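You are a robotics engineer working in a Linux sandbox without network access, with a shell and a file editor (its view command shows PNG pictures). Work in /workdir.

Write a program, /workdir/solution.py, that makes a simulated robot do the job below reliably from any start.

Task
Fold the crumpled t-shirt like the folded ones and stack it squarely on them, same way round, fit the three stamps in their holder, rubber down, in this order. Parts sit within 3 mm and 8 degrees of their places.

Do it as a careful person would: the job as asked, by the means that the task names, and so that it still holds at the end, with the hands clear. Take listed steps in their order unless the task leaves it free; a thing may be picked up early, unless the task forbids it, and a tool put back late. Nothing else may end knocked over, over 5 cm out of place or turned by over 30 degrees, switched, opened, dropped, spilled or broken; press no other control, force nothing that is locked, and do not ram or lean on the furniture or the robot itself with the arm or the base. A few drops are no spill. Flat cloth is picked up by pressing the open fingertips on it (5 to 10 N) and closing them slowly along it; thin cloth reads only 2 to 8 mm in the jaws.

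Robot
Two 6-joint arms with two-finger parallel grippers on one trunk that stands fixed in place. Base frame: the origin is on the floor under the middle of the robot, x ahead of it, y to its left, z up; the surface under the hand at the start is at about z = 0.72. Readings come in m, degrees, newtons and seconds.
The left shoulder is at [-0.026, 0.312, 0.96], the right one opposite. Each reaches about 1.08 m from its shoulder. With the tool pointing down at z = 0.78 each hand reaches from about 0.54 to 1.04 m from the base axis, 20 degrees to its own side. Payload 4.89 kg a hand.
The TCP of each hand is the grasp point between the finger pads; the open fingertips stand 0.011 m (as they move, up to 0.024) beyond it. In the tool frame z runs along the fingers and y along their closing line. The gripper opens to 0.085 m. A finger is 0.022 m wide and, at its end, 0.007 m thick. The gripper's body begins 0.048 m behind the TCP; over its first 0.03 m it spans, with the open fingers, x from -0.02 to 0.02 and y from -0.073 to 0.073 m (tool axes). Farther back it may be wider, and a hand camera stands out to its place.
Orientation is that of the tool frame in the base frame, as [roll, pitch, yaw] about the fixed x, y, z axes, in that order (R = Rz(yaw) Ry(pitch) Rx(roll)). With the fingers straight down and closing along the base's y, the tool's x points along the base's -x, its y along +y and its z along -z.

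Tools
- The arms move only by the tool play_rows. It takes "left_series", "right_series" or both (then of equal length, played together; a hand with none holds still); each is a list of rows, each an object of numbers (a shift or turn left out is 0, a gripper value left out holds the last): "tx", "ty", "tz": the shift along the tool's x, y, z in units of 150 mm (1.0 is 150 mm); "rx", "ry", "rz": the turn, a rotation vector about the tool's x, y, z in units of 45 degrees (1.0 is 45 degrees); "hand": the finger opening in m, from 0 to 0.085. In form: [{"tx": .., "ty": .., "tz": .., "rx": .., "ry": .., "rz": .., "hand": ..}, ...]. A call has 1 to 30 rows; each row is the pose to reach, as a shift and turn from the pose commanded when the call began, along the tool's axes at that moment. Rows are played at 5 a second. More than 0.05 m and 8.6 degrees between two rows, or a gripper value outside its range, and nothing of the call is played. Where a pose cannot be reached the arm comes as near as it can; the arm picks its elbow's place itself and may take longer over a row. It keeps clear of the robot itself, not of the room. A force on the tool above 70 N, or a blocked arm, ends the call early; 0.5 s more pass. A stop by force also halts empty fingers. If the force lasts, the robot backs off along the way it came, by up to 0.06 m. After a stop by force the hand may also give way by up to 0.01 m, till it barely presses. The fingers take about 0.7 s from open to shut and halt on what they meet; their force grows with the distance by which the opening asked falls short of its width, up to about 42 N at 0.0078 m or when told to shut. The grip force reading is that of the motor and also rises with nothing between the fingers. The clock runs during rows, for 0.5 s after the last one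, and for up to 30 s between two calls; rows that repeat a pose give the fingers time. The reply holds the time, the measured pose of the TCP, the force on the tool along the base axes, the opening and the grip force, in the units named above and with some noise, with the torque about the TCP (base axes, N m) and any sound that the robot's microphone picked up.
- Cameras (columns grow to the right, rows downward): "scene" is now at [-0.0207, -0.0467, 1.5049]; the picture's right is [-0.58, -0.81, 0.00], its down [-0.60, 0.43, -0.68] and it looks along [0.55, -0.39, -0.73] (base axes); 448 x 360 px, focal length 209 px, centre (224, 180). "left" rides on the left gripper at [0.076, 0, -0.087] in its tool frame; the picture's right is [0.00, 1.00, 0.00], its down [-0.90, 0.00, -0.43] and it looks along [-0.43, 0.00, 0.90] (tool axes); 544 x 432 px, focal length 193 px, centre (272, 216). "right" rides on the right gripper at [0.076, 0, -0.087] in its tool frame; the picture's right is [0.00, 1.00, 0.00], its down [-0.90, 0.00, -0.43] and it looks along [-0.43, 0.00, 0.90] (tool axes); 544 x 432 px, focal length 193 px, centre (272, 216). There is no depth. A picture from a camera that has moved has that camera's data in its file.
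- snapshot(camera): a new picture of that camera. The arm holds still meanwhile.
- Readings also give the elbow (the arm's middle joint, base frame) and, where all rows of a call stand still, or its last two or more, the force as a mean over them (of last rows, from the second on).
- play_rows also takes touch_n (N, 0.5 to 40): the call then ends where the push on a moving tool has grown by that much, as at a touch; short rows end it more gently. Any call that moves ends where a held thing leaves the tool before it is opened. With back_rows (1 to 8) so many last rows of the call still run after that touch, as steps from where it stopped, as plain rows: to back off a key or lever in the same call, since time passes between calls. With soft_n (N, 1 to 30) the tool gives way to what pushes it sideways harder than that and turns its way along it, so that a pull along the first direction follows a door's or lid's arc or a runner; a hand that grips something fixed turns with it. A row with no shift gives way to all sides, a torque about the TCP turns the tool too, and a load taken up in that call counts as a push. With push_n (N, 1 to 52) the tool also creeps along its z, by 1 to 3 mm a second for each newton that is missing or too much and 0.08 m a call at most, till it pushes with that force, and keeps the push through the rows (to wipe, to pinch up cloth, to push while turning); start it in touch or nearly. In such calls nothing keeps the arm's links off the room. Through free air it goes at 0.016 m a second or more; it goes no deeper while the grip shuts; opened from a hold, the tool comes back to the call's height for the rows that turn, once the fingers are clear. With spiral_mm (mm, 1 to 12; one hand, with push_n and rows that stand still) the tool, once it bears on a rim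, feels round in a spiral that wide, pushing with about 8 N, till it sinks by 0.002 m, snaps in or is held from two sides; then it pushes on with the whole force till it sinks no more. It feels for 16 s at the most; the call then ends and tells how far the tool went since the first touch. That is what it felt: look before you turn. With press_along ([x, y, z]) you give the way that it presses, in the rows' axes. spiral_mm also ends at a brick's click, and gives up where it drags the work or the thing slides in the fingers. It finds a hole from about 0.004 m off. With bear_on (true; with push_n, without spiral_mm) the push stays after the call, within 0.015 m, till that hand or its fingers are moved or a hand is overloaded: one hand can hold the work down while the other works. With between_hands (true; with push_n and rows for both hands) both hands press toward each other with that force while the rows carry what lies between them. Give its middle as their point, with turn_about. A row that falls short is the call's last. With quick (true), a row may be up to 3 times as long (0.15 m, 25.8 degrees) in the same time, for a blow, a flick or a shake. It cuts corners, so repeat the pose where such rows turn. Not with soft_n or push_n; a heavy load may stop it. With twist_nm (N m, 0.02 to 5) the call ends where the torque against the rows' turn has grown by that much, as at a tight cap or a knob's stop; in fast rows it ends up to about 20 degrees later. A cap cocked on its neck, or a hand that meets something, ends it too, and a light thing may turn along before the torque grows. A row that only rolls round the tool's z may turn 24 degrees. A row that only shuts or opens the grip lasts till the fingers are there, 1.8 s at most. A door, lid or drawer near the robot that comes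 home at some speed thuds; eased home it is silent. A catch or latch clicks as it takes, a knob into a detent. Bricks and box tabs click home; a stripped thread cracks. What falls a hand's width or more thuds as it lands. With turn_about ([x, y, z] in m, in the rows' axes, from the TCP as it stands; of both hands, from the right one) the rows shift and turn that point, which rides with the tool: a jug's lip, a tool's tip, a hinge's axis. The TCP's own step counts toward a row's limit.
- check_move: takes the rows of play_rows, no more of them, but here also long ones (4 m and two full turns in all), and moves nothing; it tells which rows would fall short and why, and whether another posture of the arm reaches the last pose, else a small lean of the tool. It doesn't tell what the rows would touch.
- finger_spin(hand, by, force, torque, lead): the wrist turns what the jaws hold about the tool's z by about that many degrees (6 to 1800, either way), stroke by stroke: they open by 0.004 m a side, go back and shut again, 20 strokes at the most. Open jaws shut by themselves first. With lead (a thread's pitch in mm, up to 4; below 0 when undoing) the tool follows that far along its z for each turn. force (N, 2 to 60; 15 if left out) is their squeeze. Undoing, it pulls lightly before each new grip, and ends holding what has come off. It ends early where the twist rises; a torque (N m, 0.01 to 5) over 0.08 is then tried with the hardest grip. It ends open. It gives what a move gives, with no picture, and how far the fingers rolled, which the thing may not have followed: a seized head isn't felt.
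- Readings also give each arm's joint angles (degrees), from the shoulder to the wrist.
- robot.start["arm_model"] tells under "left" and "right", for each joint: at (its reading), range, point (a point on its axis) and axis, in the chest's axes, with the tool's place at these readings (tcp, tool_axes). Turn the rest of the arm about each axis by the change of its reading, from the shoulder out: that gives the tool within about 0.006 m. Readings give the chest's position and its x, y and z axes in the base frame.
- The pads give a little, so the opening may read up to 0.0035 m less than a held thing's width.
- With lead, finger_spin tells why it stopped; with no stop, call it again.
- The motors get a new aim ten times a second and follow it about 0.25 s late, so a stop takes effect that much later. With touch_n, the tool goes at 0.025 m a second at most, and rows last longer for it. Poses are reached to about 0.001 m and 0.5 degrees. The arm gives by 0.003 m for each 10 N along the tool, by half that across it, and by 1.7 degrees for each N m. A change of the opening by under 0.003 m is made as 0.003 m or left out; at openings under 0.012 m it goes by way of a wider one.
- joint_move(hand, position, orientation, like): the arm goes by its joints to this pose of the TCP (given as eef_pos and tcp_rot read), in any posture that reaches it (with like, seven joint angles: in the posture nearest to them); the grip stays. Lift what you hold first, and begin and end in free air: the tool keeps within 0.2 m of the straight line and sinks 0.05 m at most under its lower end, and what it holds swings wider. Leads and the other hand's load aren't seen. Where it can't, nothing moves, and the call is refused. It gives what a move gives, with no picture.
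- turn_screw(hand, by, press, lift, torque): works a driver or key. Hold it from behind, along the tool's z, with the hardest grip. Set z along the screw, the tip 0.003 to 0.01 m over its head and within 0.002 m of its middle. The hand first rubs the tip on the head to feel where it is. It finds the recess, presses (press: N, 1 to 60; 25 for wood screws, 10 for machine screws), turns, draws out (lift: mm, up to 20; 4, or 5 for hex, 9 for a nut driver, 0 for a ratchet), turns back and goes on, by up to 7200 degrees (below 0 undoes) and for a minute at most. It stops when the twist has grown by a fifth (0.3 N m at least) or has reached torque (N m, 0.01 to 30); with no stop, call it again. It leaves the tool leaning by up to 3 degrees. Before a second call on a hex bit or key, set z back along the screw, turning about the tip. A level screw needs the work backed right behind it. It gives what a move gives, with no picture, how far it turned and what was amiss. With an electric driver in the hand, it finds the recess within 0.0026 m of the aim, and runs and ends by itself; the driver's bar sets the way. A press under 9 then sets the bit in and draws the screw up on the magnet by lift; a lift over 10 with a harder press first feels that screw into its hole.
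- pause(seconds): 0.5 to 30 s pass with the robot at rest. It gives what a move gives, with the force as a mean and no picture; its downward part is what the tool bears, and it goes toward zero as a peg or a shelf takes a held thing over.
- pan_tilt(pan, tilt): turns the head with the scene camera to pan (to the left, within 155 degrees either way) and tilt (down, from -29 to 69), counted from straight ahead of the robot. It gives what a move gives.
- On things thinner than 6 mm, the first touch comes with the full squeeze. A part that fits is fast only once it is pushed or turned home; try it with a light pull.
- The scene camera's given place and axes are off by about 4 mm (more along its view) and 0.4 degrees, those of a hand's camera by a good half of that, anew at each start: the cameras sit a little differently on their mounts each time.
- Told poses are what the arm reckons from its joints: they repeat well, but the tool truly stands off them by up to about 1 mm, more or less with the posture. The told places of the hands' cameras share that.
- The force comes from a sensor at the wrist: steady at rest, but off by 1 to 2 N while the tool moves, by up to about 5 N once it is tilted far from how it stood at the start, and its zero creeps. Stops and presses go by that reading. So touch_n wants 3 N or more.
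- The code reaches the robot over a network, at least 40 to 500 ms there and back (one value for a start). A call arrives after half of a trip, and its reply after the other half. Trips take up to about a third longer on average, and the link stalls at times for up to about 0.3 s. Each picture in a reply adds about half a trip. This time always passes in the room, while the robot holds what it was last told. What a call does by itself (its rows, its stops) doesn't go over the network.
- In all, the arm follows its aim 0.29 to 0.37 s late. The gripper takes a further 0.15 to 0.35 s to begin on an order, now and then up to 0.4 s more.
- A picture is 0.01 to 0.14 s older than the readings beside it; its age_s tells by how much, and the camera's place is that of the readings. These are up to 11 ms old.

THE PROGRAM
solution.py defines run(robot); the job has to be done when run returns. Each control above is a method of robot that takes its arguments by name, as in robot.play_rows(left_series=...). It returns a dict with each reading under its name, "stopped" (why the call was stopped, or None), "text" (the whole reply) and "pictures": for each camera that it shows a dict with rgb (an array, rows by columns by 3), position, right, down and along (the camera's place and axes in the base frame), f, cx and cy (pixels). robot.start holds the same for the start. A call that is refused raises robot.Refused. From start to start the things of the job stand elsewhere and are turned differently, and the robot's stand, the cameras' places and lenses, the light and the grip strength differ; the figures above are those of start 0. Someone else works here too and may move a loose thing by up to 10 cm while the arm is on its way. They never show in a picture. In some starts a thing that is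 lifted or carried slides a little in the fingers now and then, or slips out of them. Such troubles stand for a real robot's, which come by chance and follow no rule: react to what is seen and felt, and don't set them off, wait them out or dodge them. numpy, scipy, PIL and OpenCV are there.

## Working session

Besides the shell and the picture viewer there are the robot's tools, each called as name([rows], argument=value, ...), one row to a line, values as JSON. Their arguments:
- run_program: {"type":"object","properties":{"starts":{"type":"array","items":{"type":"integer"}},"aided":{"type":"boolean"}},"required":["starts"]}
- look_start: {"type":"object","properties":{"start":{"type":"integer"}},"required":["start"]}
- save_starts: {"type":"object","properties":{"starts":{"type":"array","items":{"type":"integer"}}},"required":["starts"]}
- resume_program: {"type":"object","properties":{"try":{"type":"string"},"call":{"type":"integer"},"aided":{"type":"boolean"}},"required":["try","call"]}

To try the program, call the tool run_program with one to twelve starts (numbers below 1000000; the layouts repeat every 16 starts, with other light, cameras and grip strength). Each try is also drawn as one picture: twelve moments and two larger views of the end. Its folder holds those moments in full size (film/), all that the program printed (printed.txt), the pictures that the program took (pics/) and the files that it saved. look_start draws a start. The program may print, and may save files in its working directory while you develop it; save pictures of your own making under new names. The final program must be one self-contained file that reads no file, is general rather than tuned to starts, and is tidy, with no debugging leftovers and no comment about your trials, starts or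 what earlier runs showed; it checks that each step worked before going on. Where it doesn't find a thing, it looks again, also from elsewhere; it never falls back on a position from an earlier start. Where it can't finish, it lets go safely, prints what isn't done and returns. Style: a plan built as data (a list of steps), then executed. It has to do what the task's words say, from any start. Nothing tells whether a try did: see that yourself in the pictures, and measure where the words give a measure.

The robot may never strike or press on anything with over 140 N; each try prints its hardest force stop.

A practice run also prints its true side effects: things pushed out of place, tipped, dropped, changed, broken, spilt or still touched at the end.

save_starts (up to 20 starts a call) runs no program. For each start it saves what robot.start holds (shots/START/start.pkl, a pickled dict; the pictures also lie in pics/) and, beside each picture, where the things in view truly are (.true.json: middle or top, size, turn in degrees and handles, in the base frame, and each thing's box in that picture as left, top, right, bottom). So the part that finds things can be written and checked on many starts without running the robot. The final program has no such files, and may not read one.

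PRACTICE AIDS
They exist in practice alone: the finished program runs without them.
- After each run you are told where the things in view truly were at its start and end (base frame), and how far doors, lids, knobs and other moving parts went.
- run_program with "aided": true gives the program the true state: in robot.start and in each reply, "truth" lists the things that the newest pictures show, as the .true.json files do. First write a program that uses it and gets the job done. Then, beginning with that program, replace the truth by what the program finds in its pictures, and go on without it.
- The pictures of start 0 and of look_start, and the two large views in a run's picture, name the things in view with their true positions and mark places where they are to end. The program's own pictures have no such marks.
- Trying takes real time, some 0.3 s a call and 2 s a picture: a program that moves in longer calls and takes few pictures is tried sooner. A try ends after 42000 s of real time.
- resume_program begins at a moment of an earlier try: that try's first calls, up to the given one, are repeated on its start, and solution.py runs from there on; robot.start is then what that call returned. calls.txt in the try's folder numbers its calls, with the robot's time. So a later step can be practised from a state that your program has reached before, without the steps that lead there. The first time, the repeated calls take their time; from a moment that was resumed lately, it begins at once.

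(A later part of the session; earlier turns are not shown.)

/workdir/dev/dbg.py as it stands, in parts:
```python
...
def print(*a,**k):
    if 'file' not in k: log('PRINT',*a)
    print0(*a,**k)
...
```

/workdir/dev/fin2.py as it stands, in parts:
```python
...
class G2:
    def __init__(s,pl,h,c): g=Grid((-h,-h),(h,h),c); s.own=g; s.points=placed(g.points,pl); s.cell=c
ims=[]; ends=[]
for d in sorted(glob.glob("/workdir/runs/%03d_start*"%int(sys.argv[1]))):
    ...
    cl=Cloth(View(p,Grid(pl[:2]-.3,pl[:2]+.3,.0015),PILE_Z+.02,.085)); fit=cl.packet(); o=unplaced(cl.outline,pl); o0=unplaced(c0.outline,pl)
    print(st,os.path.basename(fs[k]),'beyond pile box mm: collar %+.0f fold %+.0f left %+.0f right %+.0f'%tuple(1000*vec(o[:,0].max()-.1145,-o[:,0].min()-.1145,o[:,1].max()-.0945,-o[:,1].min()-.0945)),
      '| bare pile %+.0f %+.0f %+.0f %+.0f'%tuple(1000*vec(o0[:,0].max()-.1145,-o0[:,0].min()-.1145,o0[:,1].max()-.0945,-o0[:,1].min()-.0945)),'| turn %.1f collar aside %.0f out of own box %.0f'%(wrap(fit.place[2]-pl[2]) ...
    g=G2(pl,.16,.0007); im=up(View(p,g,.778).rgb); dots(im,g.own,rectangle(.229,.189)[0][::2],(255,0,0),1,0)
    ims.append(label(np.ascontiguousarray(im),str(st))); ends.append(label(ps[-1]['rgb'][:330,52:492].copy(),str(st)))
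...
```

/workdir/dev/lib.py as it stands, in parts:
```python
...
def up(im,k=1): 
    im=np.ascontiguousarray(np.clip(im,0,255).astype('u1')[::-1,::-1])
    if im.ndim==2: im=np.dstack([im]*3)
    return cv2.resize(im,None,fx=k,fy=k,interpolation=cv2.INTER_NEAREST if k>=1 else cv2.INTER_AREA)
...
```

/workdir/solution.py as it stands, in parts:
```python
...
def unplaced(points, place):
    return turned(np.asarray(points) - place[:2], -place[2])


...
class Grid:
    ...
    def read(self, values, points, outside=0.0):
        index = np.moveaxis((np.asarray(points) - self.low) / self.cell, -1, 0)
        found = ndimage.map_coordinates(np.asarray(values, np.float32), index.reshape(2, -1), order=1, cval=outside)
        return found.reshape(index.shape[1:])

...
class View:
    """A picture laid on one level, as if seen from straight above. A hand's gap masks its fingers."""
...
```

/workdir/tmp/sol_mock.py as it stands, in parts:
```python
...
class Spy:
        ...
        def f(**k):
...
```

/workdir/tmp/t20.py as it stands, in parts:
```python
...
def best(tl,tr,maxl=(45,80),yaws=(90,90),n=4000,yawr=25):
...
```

```bash
cd /workdir; sed -i "s/first=next(p for p in ps if abs/first=next(p for p in ps[10:] if abs/" dev/fin2.py; sed -i "s#save(ims,4); save(ends,4,'/workdir/tmp/b.png')#save(ims,4,'/workdir/tmp/stacks34.png'); save(ends,4,'/workdir/tmp/holders34.png')#" dev/fin2.py; python dev/fin2.py 34; ls -la tmp/stacks34.png tmp/holders34.png tmp/pile.png
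```

```text
193 157_left.png beyond pile box mm: collar -15 fold +7 left +6 right -2 | bare pile -9 -3 -2 -3 | turn 2.2 collar aside 2 out of own box 7
194 190_left.png beyond pile box mm: collar -7 fold -1 left -12 right +17 | bare pile -13 -3 -5 -3 | turn 0.9 collar aside -6 out of own box 9
195 124_left.png beyond pile box mm: collar +4 fold -9 left +8 right +4 | bare pile -10 -6 -2 -8 | turn -1.6 collar aside -10 out of own box 11
196 275_left.png beyond pile box mm: collar -1 fold -5 left +11 right +7 | bare pile -9 -4 -3 -6 | turn -4.3 collar aside -16 out of own box 18
198 206_left.png beyond pile box mm: collar -8 fold -4 left +8 right -4 | bare pile -13 -5 -6 -8 | turn -0.8 collar aside -8 out of own box 10
200 156_left.png beyond pile box mm: collar -23 fold +5 left -12 right +7 | bare pile -13 -4 -11 +2 | turn -1.8 collar aside -6 out of own box 2
201 307_left.png beyond pile box mm: collar -10 fold -1 left +3 right +7 | bare pile -17 -1 -5 -5 | turn 5.0 collar aside 2 out of own box 8
202 177_left.png beyond pile box mm: collar -19 fold +8 left +7 right +9 | bare pile -13 -1 -4 -3 | turn 1.7 collar aside -12 out of own box 11
203 117_left.png beyond pile box mm: collar -21 fold +9 left +2 right +4 | bare pile -13 -0 -4 -3 | turn -0.6 collar aside -4 out of own box 6
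205 384_left.png beyond pile box mm: collar -4 fold -6 left +7 right +9 | bare pile -11 -5 -4 -3 | turn 4.4 collar aside 12 out of own box 12
206 159_left.png beyond pile box mm: collar -26 fold +11 left +2 right -1 | bare pile -16 -3 -7 -4 | turn -0.9 collar aside -2 out of own box 4
207 186_left.png beyond pile box mm: collar -8 fold +3 left +1 right -1 | bare pile -15 -2 -2 -7 | turn -2.0 collar aside -4 out of own box 11
-rw-r--r-- 1 agent agent 2492082 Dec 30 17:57 tmp/holders34.png
-rw-r--r-- 1 agent agent  179641 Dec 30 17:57 tmp/pile.png
-rw-r--r-- 1 agent agent 2369207 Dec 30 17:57 tmp/stacks34.png
```

View /workdir/tmp/stacks34.png

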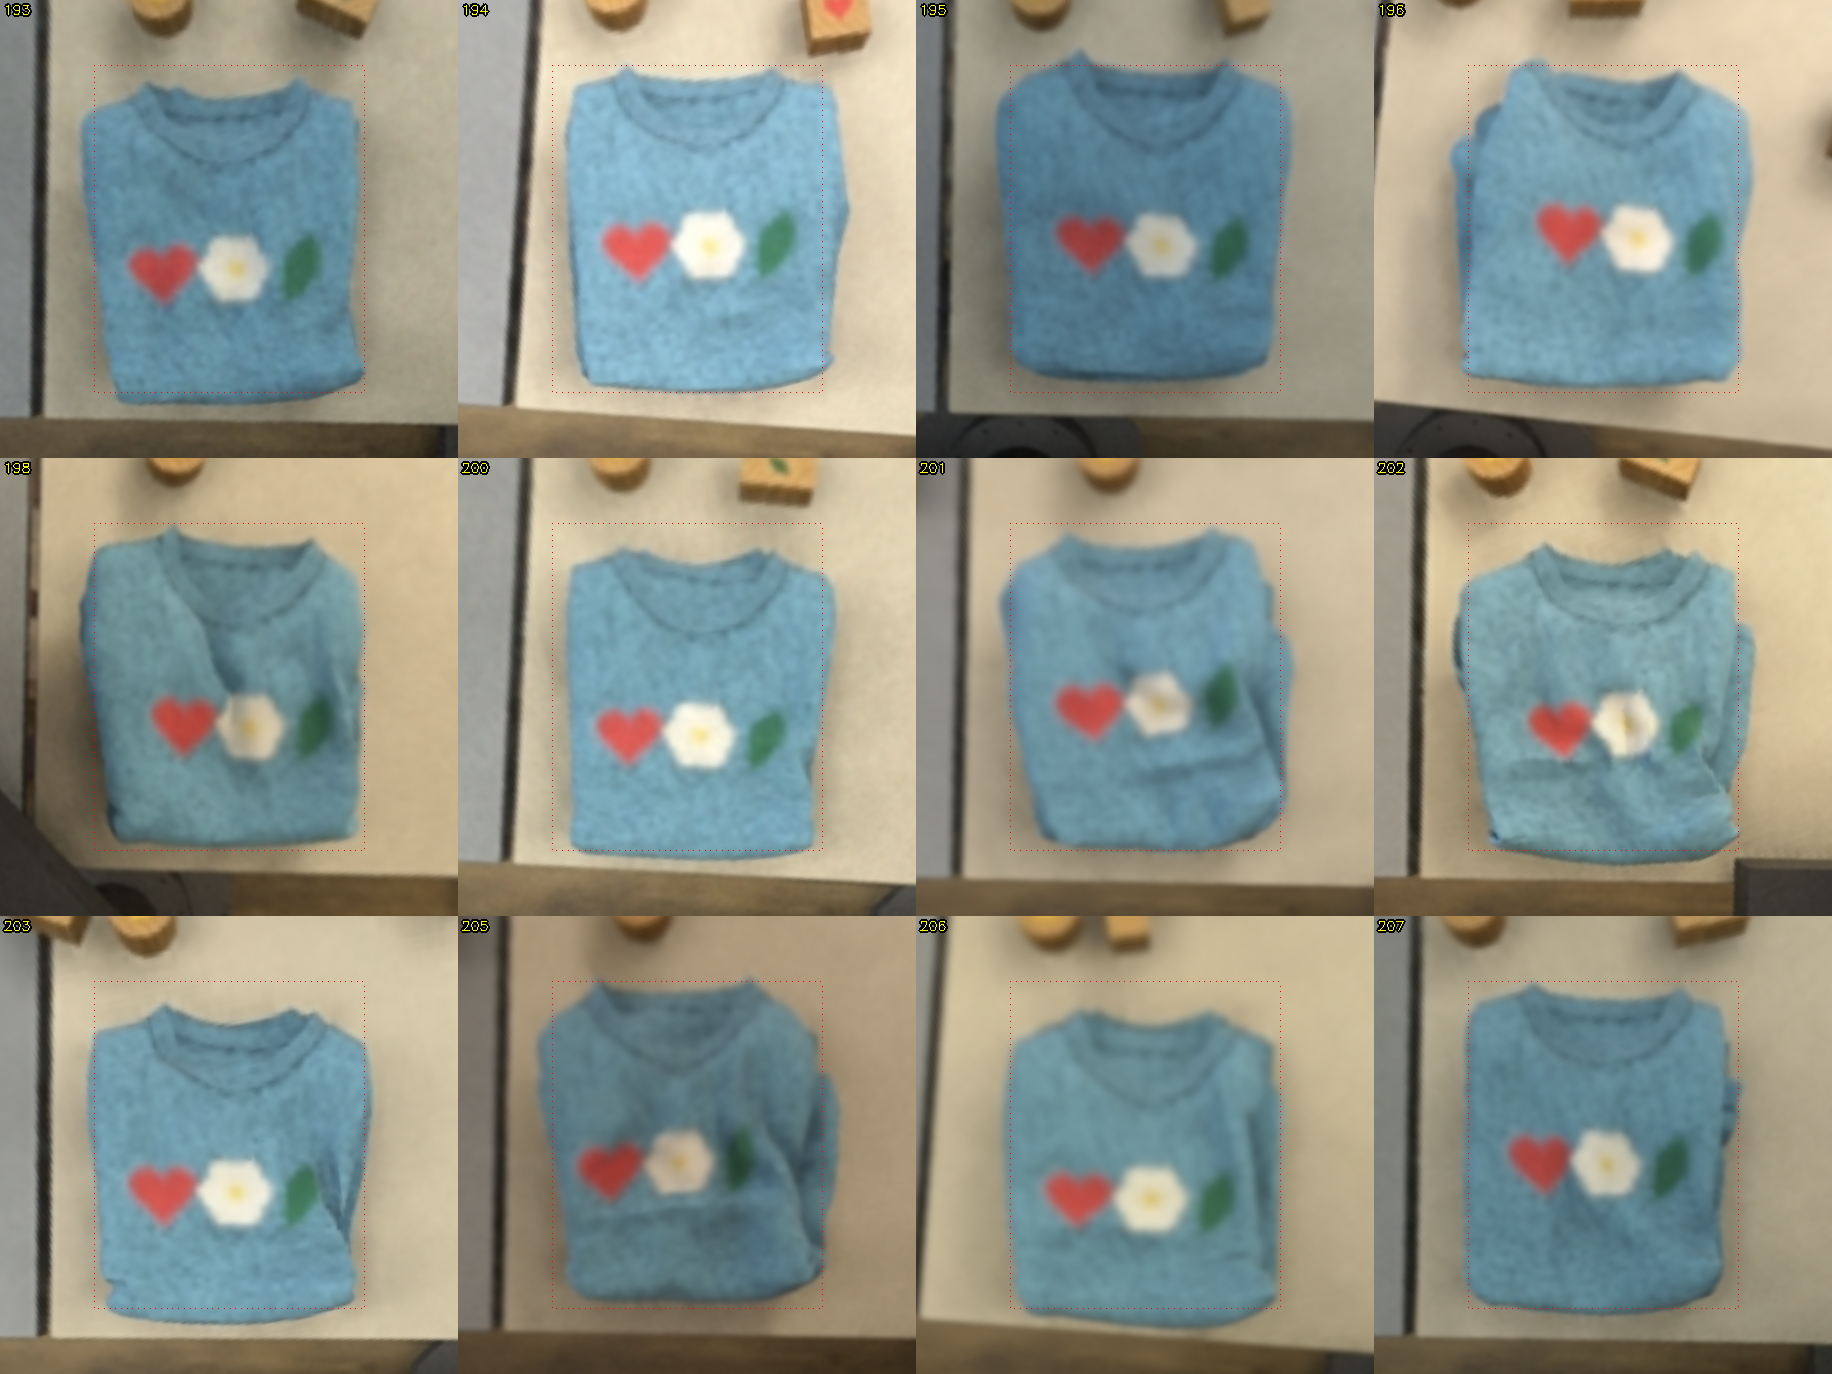

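View /workdir/tmp/holders34.png

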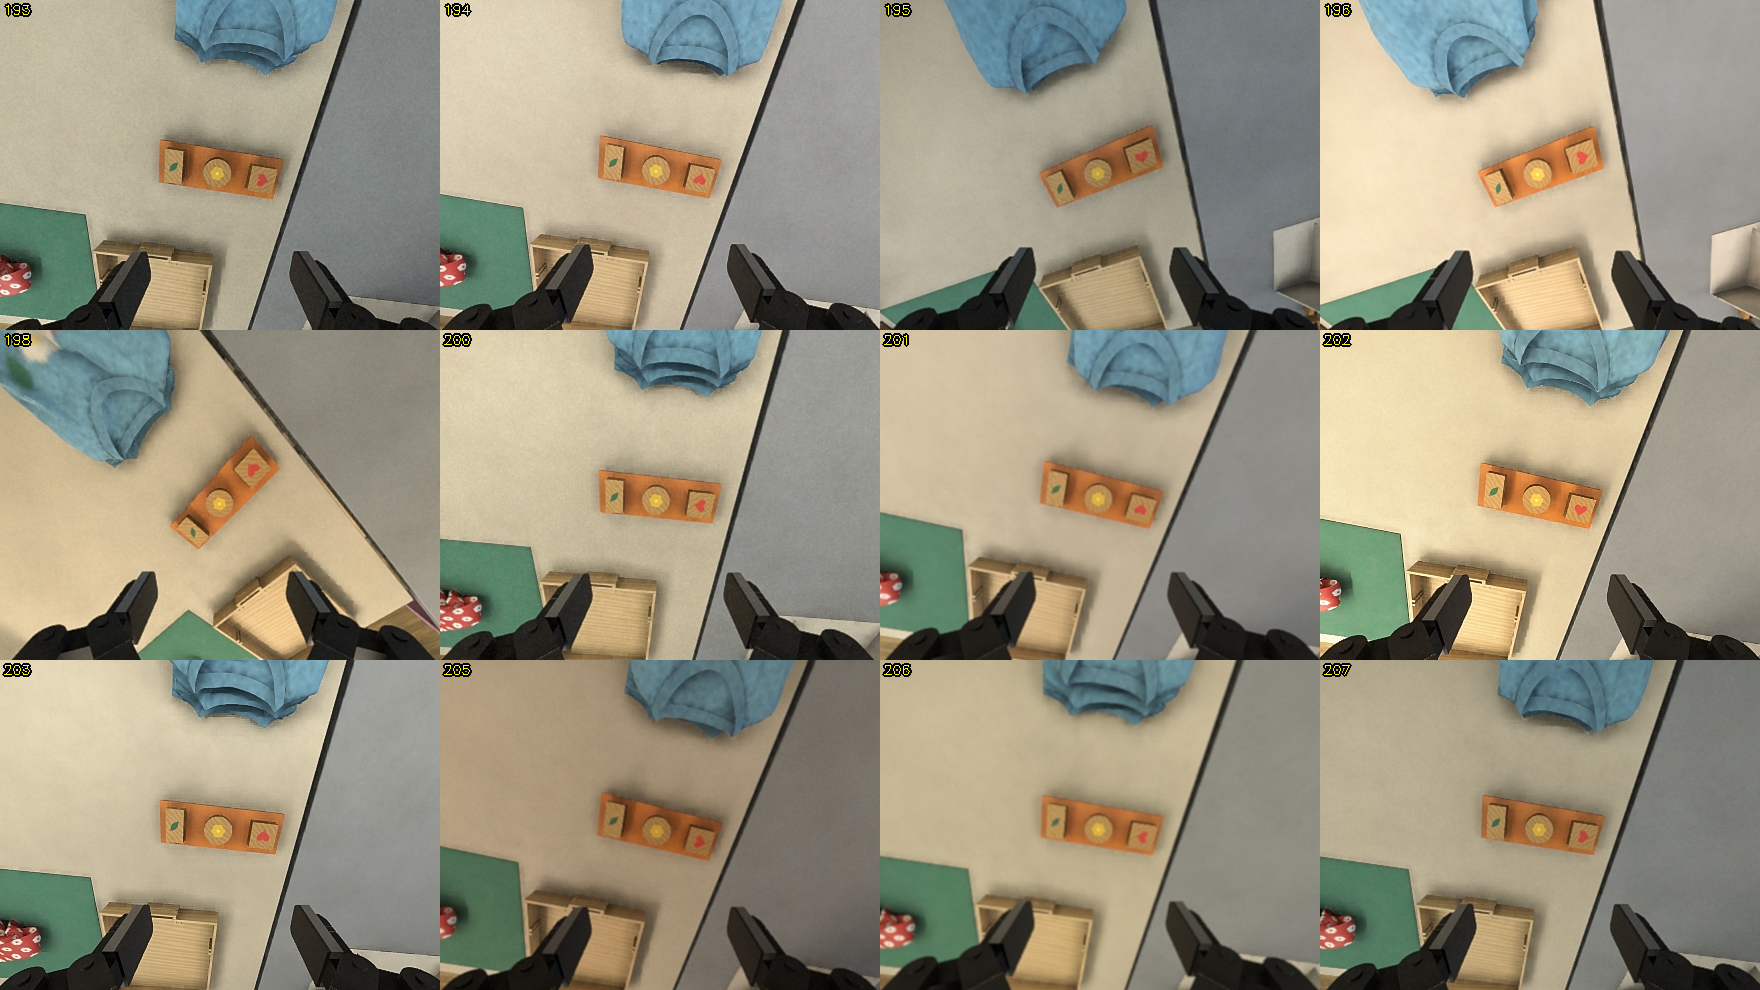

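View /workdir/tmp/pile.png

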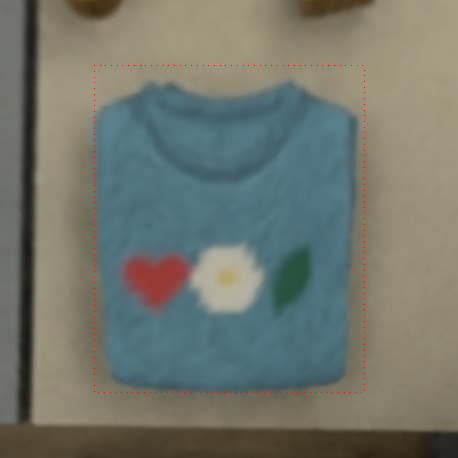

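```bash
cd /workdir; python - <<'EOF'
s=open('dev/fin2.py').read()
a=s.index("    print(st,"); b=s.index("    g=G2(pl,.16,.0007); im=up(View(p")
s=s[:a]+'''    def sides(c):
        pts=c.grid.points[c.mask]; best=None
        for d in np.arange(-12,12.1,.5):
            q=unplaced(pts,pl+(0,0,d)); lo,hi=np.percentile(q,[1,99],axis=0); A=np.prod(hi-lo)
            if best is None or A<best[0]: best=(A,d,q,lo,hi)
        _,d,q,lo,hi=best; out=[]
        for ax,sg in ((0,-1),(1,1),(1,-1)):
            e=np.linspace(lo[1-ax]+.015,hi[1-ax]-.03 if ax else hi[1-ax]-.015,25); prof=np.array([(sg*q[(q[:,1-ax]>=u)&(q[:,1-ax]<v),ax]).max() for u,v in zip(e,e[1:])]); out.append(prof.max()-np.median(prof))
        return d,np.ptp(q,axis=0),np.array(out),c.area/np.prod(np.ptp(q,axis=0))
    d,size,out,fill=sides(cl); d0,size0,out0,fill0=sides(c0)
    edge=[f(o[:,k])-f(o0[:,k]) for k in (0,1) for f in (np.max,np.min)]
    print(st,'size-pile mm',(1000*(size-size0)).round(),'worst edge off pile %.0f'%(1000*np.abs(edge).max()),'out of its side (fold,left,right)',(1000*out).round(),'pile',(1000*out0).round(),'turn %.1f'%(d-d0),'fill %.2f/%.2f'%(fill,fill0))
'''
exec(s.replace("ims=[]; ends=[]","ims=[]; ends=[]; sys.argv=['',34]"))
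EOF
cmp solution.py runs/034_start207/solution.py && echo "solution.py is the tried build"; grep -n "#" solution.py | grep -v -- "-----" ; grep -n -i "start [0-9]\|trial\|debug\|layout\|open(\|imwrite\|truth" solution.py; head -22 solution.py
```

```text
193 size-pile mm [5. 8.] worst edge off pile 10 out of its side (fold,left,right) [3. 5. 6.] pile [2. 3. 3.] turn 3.5 fill 0.89/0.92
194 size-pile mm [ 8. 13.] worst edge off pile 19 out of its side (fold,left,right) [2. 2. 7.] pile [1. 4. 3.] turn 0.5 fill 0.90/0.92
195 size-pile mm [11. 23.] worst edge off pile 13 out of its side (fold,left,right) [2. 6. 6.] pile [2. 2. 4.] turn -1.0 fill 0.88/0.93
196 size-pile mm [ 7. 27.] worst edge off pile 14 out of its side (fold,left,right) [3. 7. 5.] pile [2. 2. 2.] turn -1.5 fill 0.86/0.92
198 size-pile mm [ 5. 18.] worst edge off pile 14 out of its side (fold,left,right) [2. 7. 3.] pile [1. 1. 2.] turn -0.5 fill 0.88/0.92
200 size-pile mm [-1.  3.] worst edge off pile 10 out of its side (fold,left,right) [1. 5. 7.] pile [2. 3. 3.] turn -1.5 fill 0.91/0.92
201 size-pile mm [10. 18.] worst edge off pile 12 out of its side (fold,left,right) [ 5.  3. 10.] pile [2. 3. 3.] turn 6.5 fill 0.86/0.92
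202 size-pile mm [ 8. 24.] worst edge off pile 12 out of its side (fold,left,right) [ 2. 10.  8.] pile [2. 2. 4.] turn 3.5 fill 0.83/0.92
203 size-pile mm [ 3. 12.] worst edge off pile 9 out of its side (fold,left,right) [2. 5. 8.] pile [2. 2. 3.] turn 1.0 fill 0.88/0.92
205 size-pile mm [12. 22.] worst edge off pile 12 out of its side (fold,left,right) [6. 6. 9.] pile [1. 3. 2.] turn 7.0 fill 0.84/0.92
206 size-pile mm [ 5. 12.] worst edge off pile 14 out of its side (fold,left,right) [3. 2. 3.] pile [2. 3. 2.] turn 1.0 fill 0.90/0.92
207 size-pile mm [10.  8.] worst edge off pile 6 out of its side (fold,left,right) [ 3.  1. 10.] pile [1. 3. 4.] turn -1.5 fill 0.90/0.92
solution.py is the tried build
93:# A pose is (x, y, z, yaw, lean x, lean y). At yaw 0 the fingers close along the base's y;
94:# the lean, in degrees, is the way in which they point off the vertical.
483:# The holder's own x runs across it. A stamp's own x lies the same way when it sits in its pocket.
598:# The shirt's own frame: the origin is the top of the collar, and x points from the hem to the collar.
899:# A track is a row of poses of the closed fingertips, and begins where they take hold. Choices of
900:# tracks come as an array (choice, track, pose, 6). A way gives each track a hand and its TCP poses.
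901:# A margin is the distance by which something keeps within its limits.
"""Folds a crumpled t-shirt, stacks it on the folded ones, and fits three stamps in their holder.

The job is the list PLAN at the end of this file. Lengths are in metres and angles in degrees, in the base frame.
"""

import contextlib
import itertools
from collections import Counter, namedtuple

import cv2
import numpy as np
from scipy import ndimage
from scipy.spatial import cKDTree
from scipy.spatial.transform import Rotation

HANDS = ("left", "right")
TABLE_Z = 0.72
OPEN, EMPTY_GAP = 0.085, 0.0006


class Setback(Exception):
    """An action did not work out; the scene has to be looked at anew."""
```

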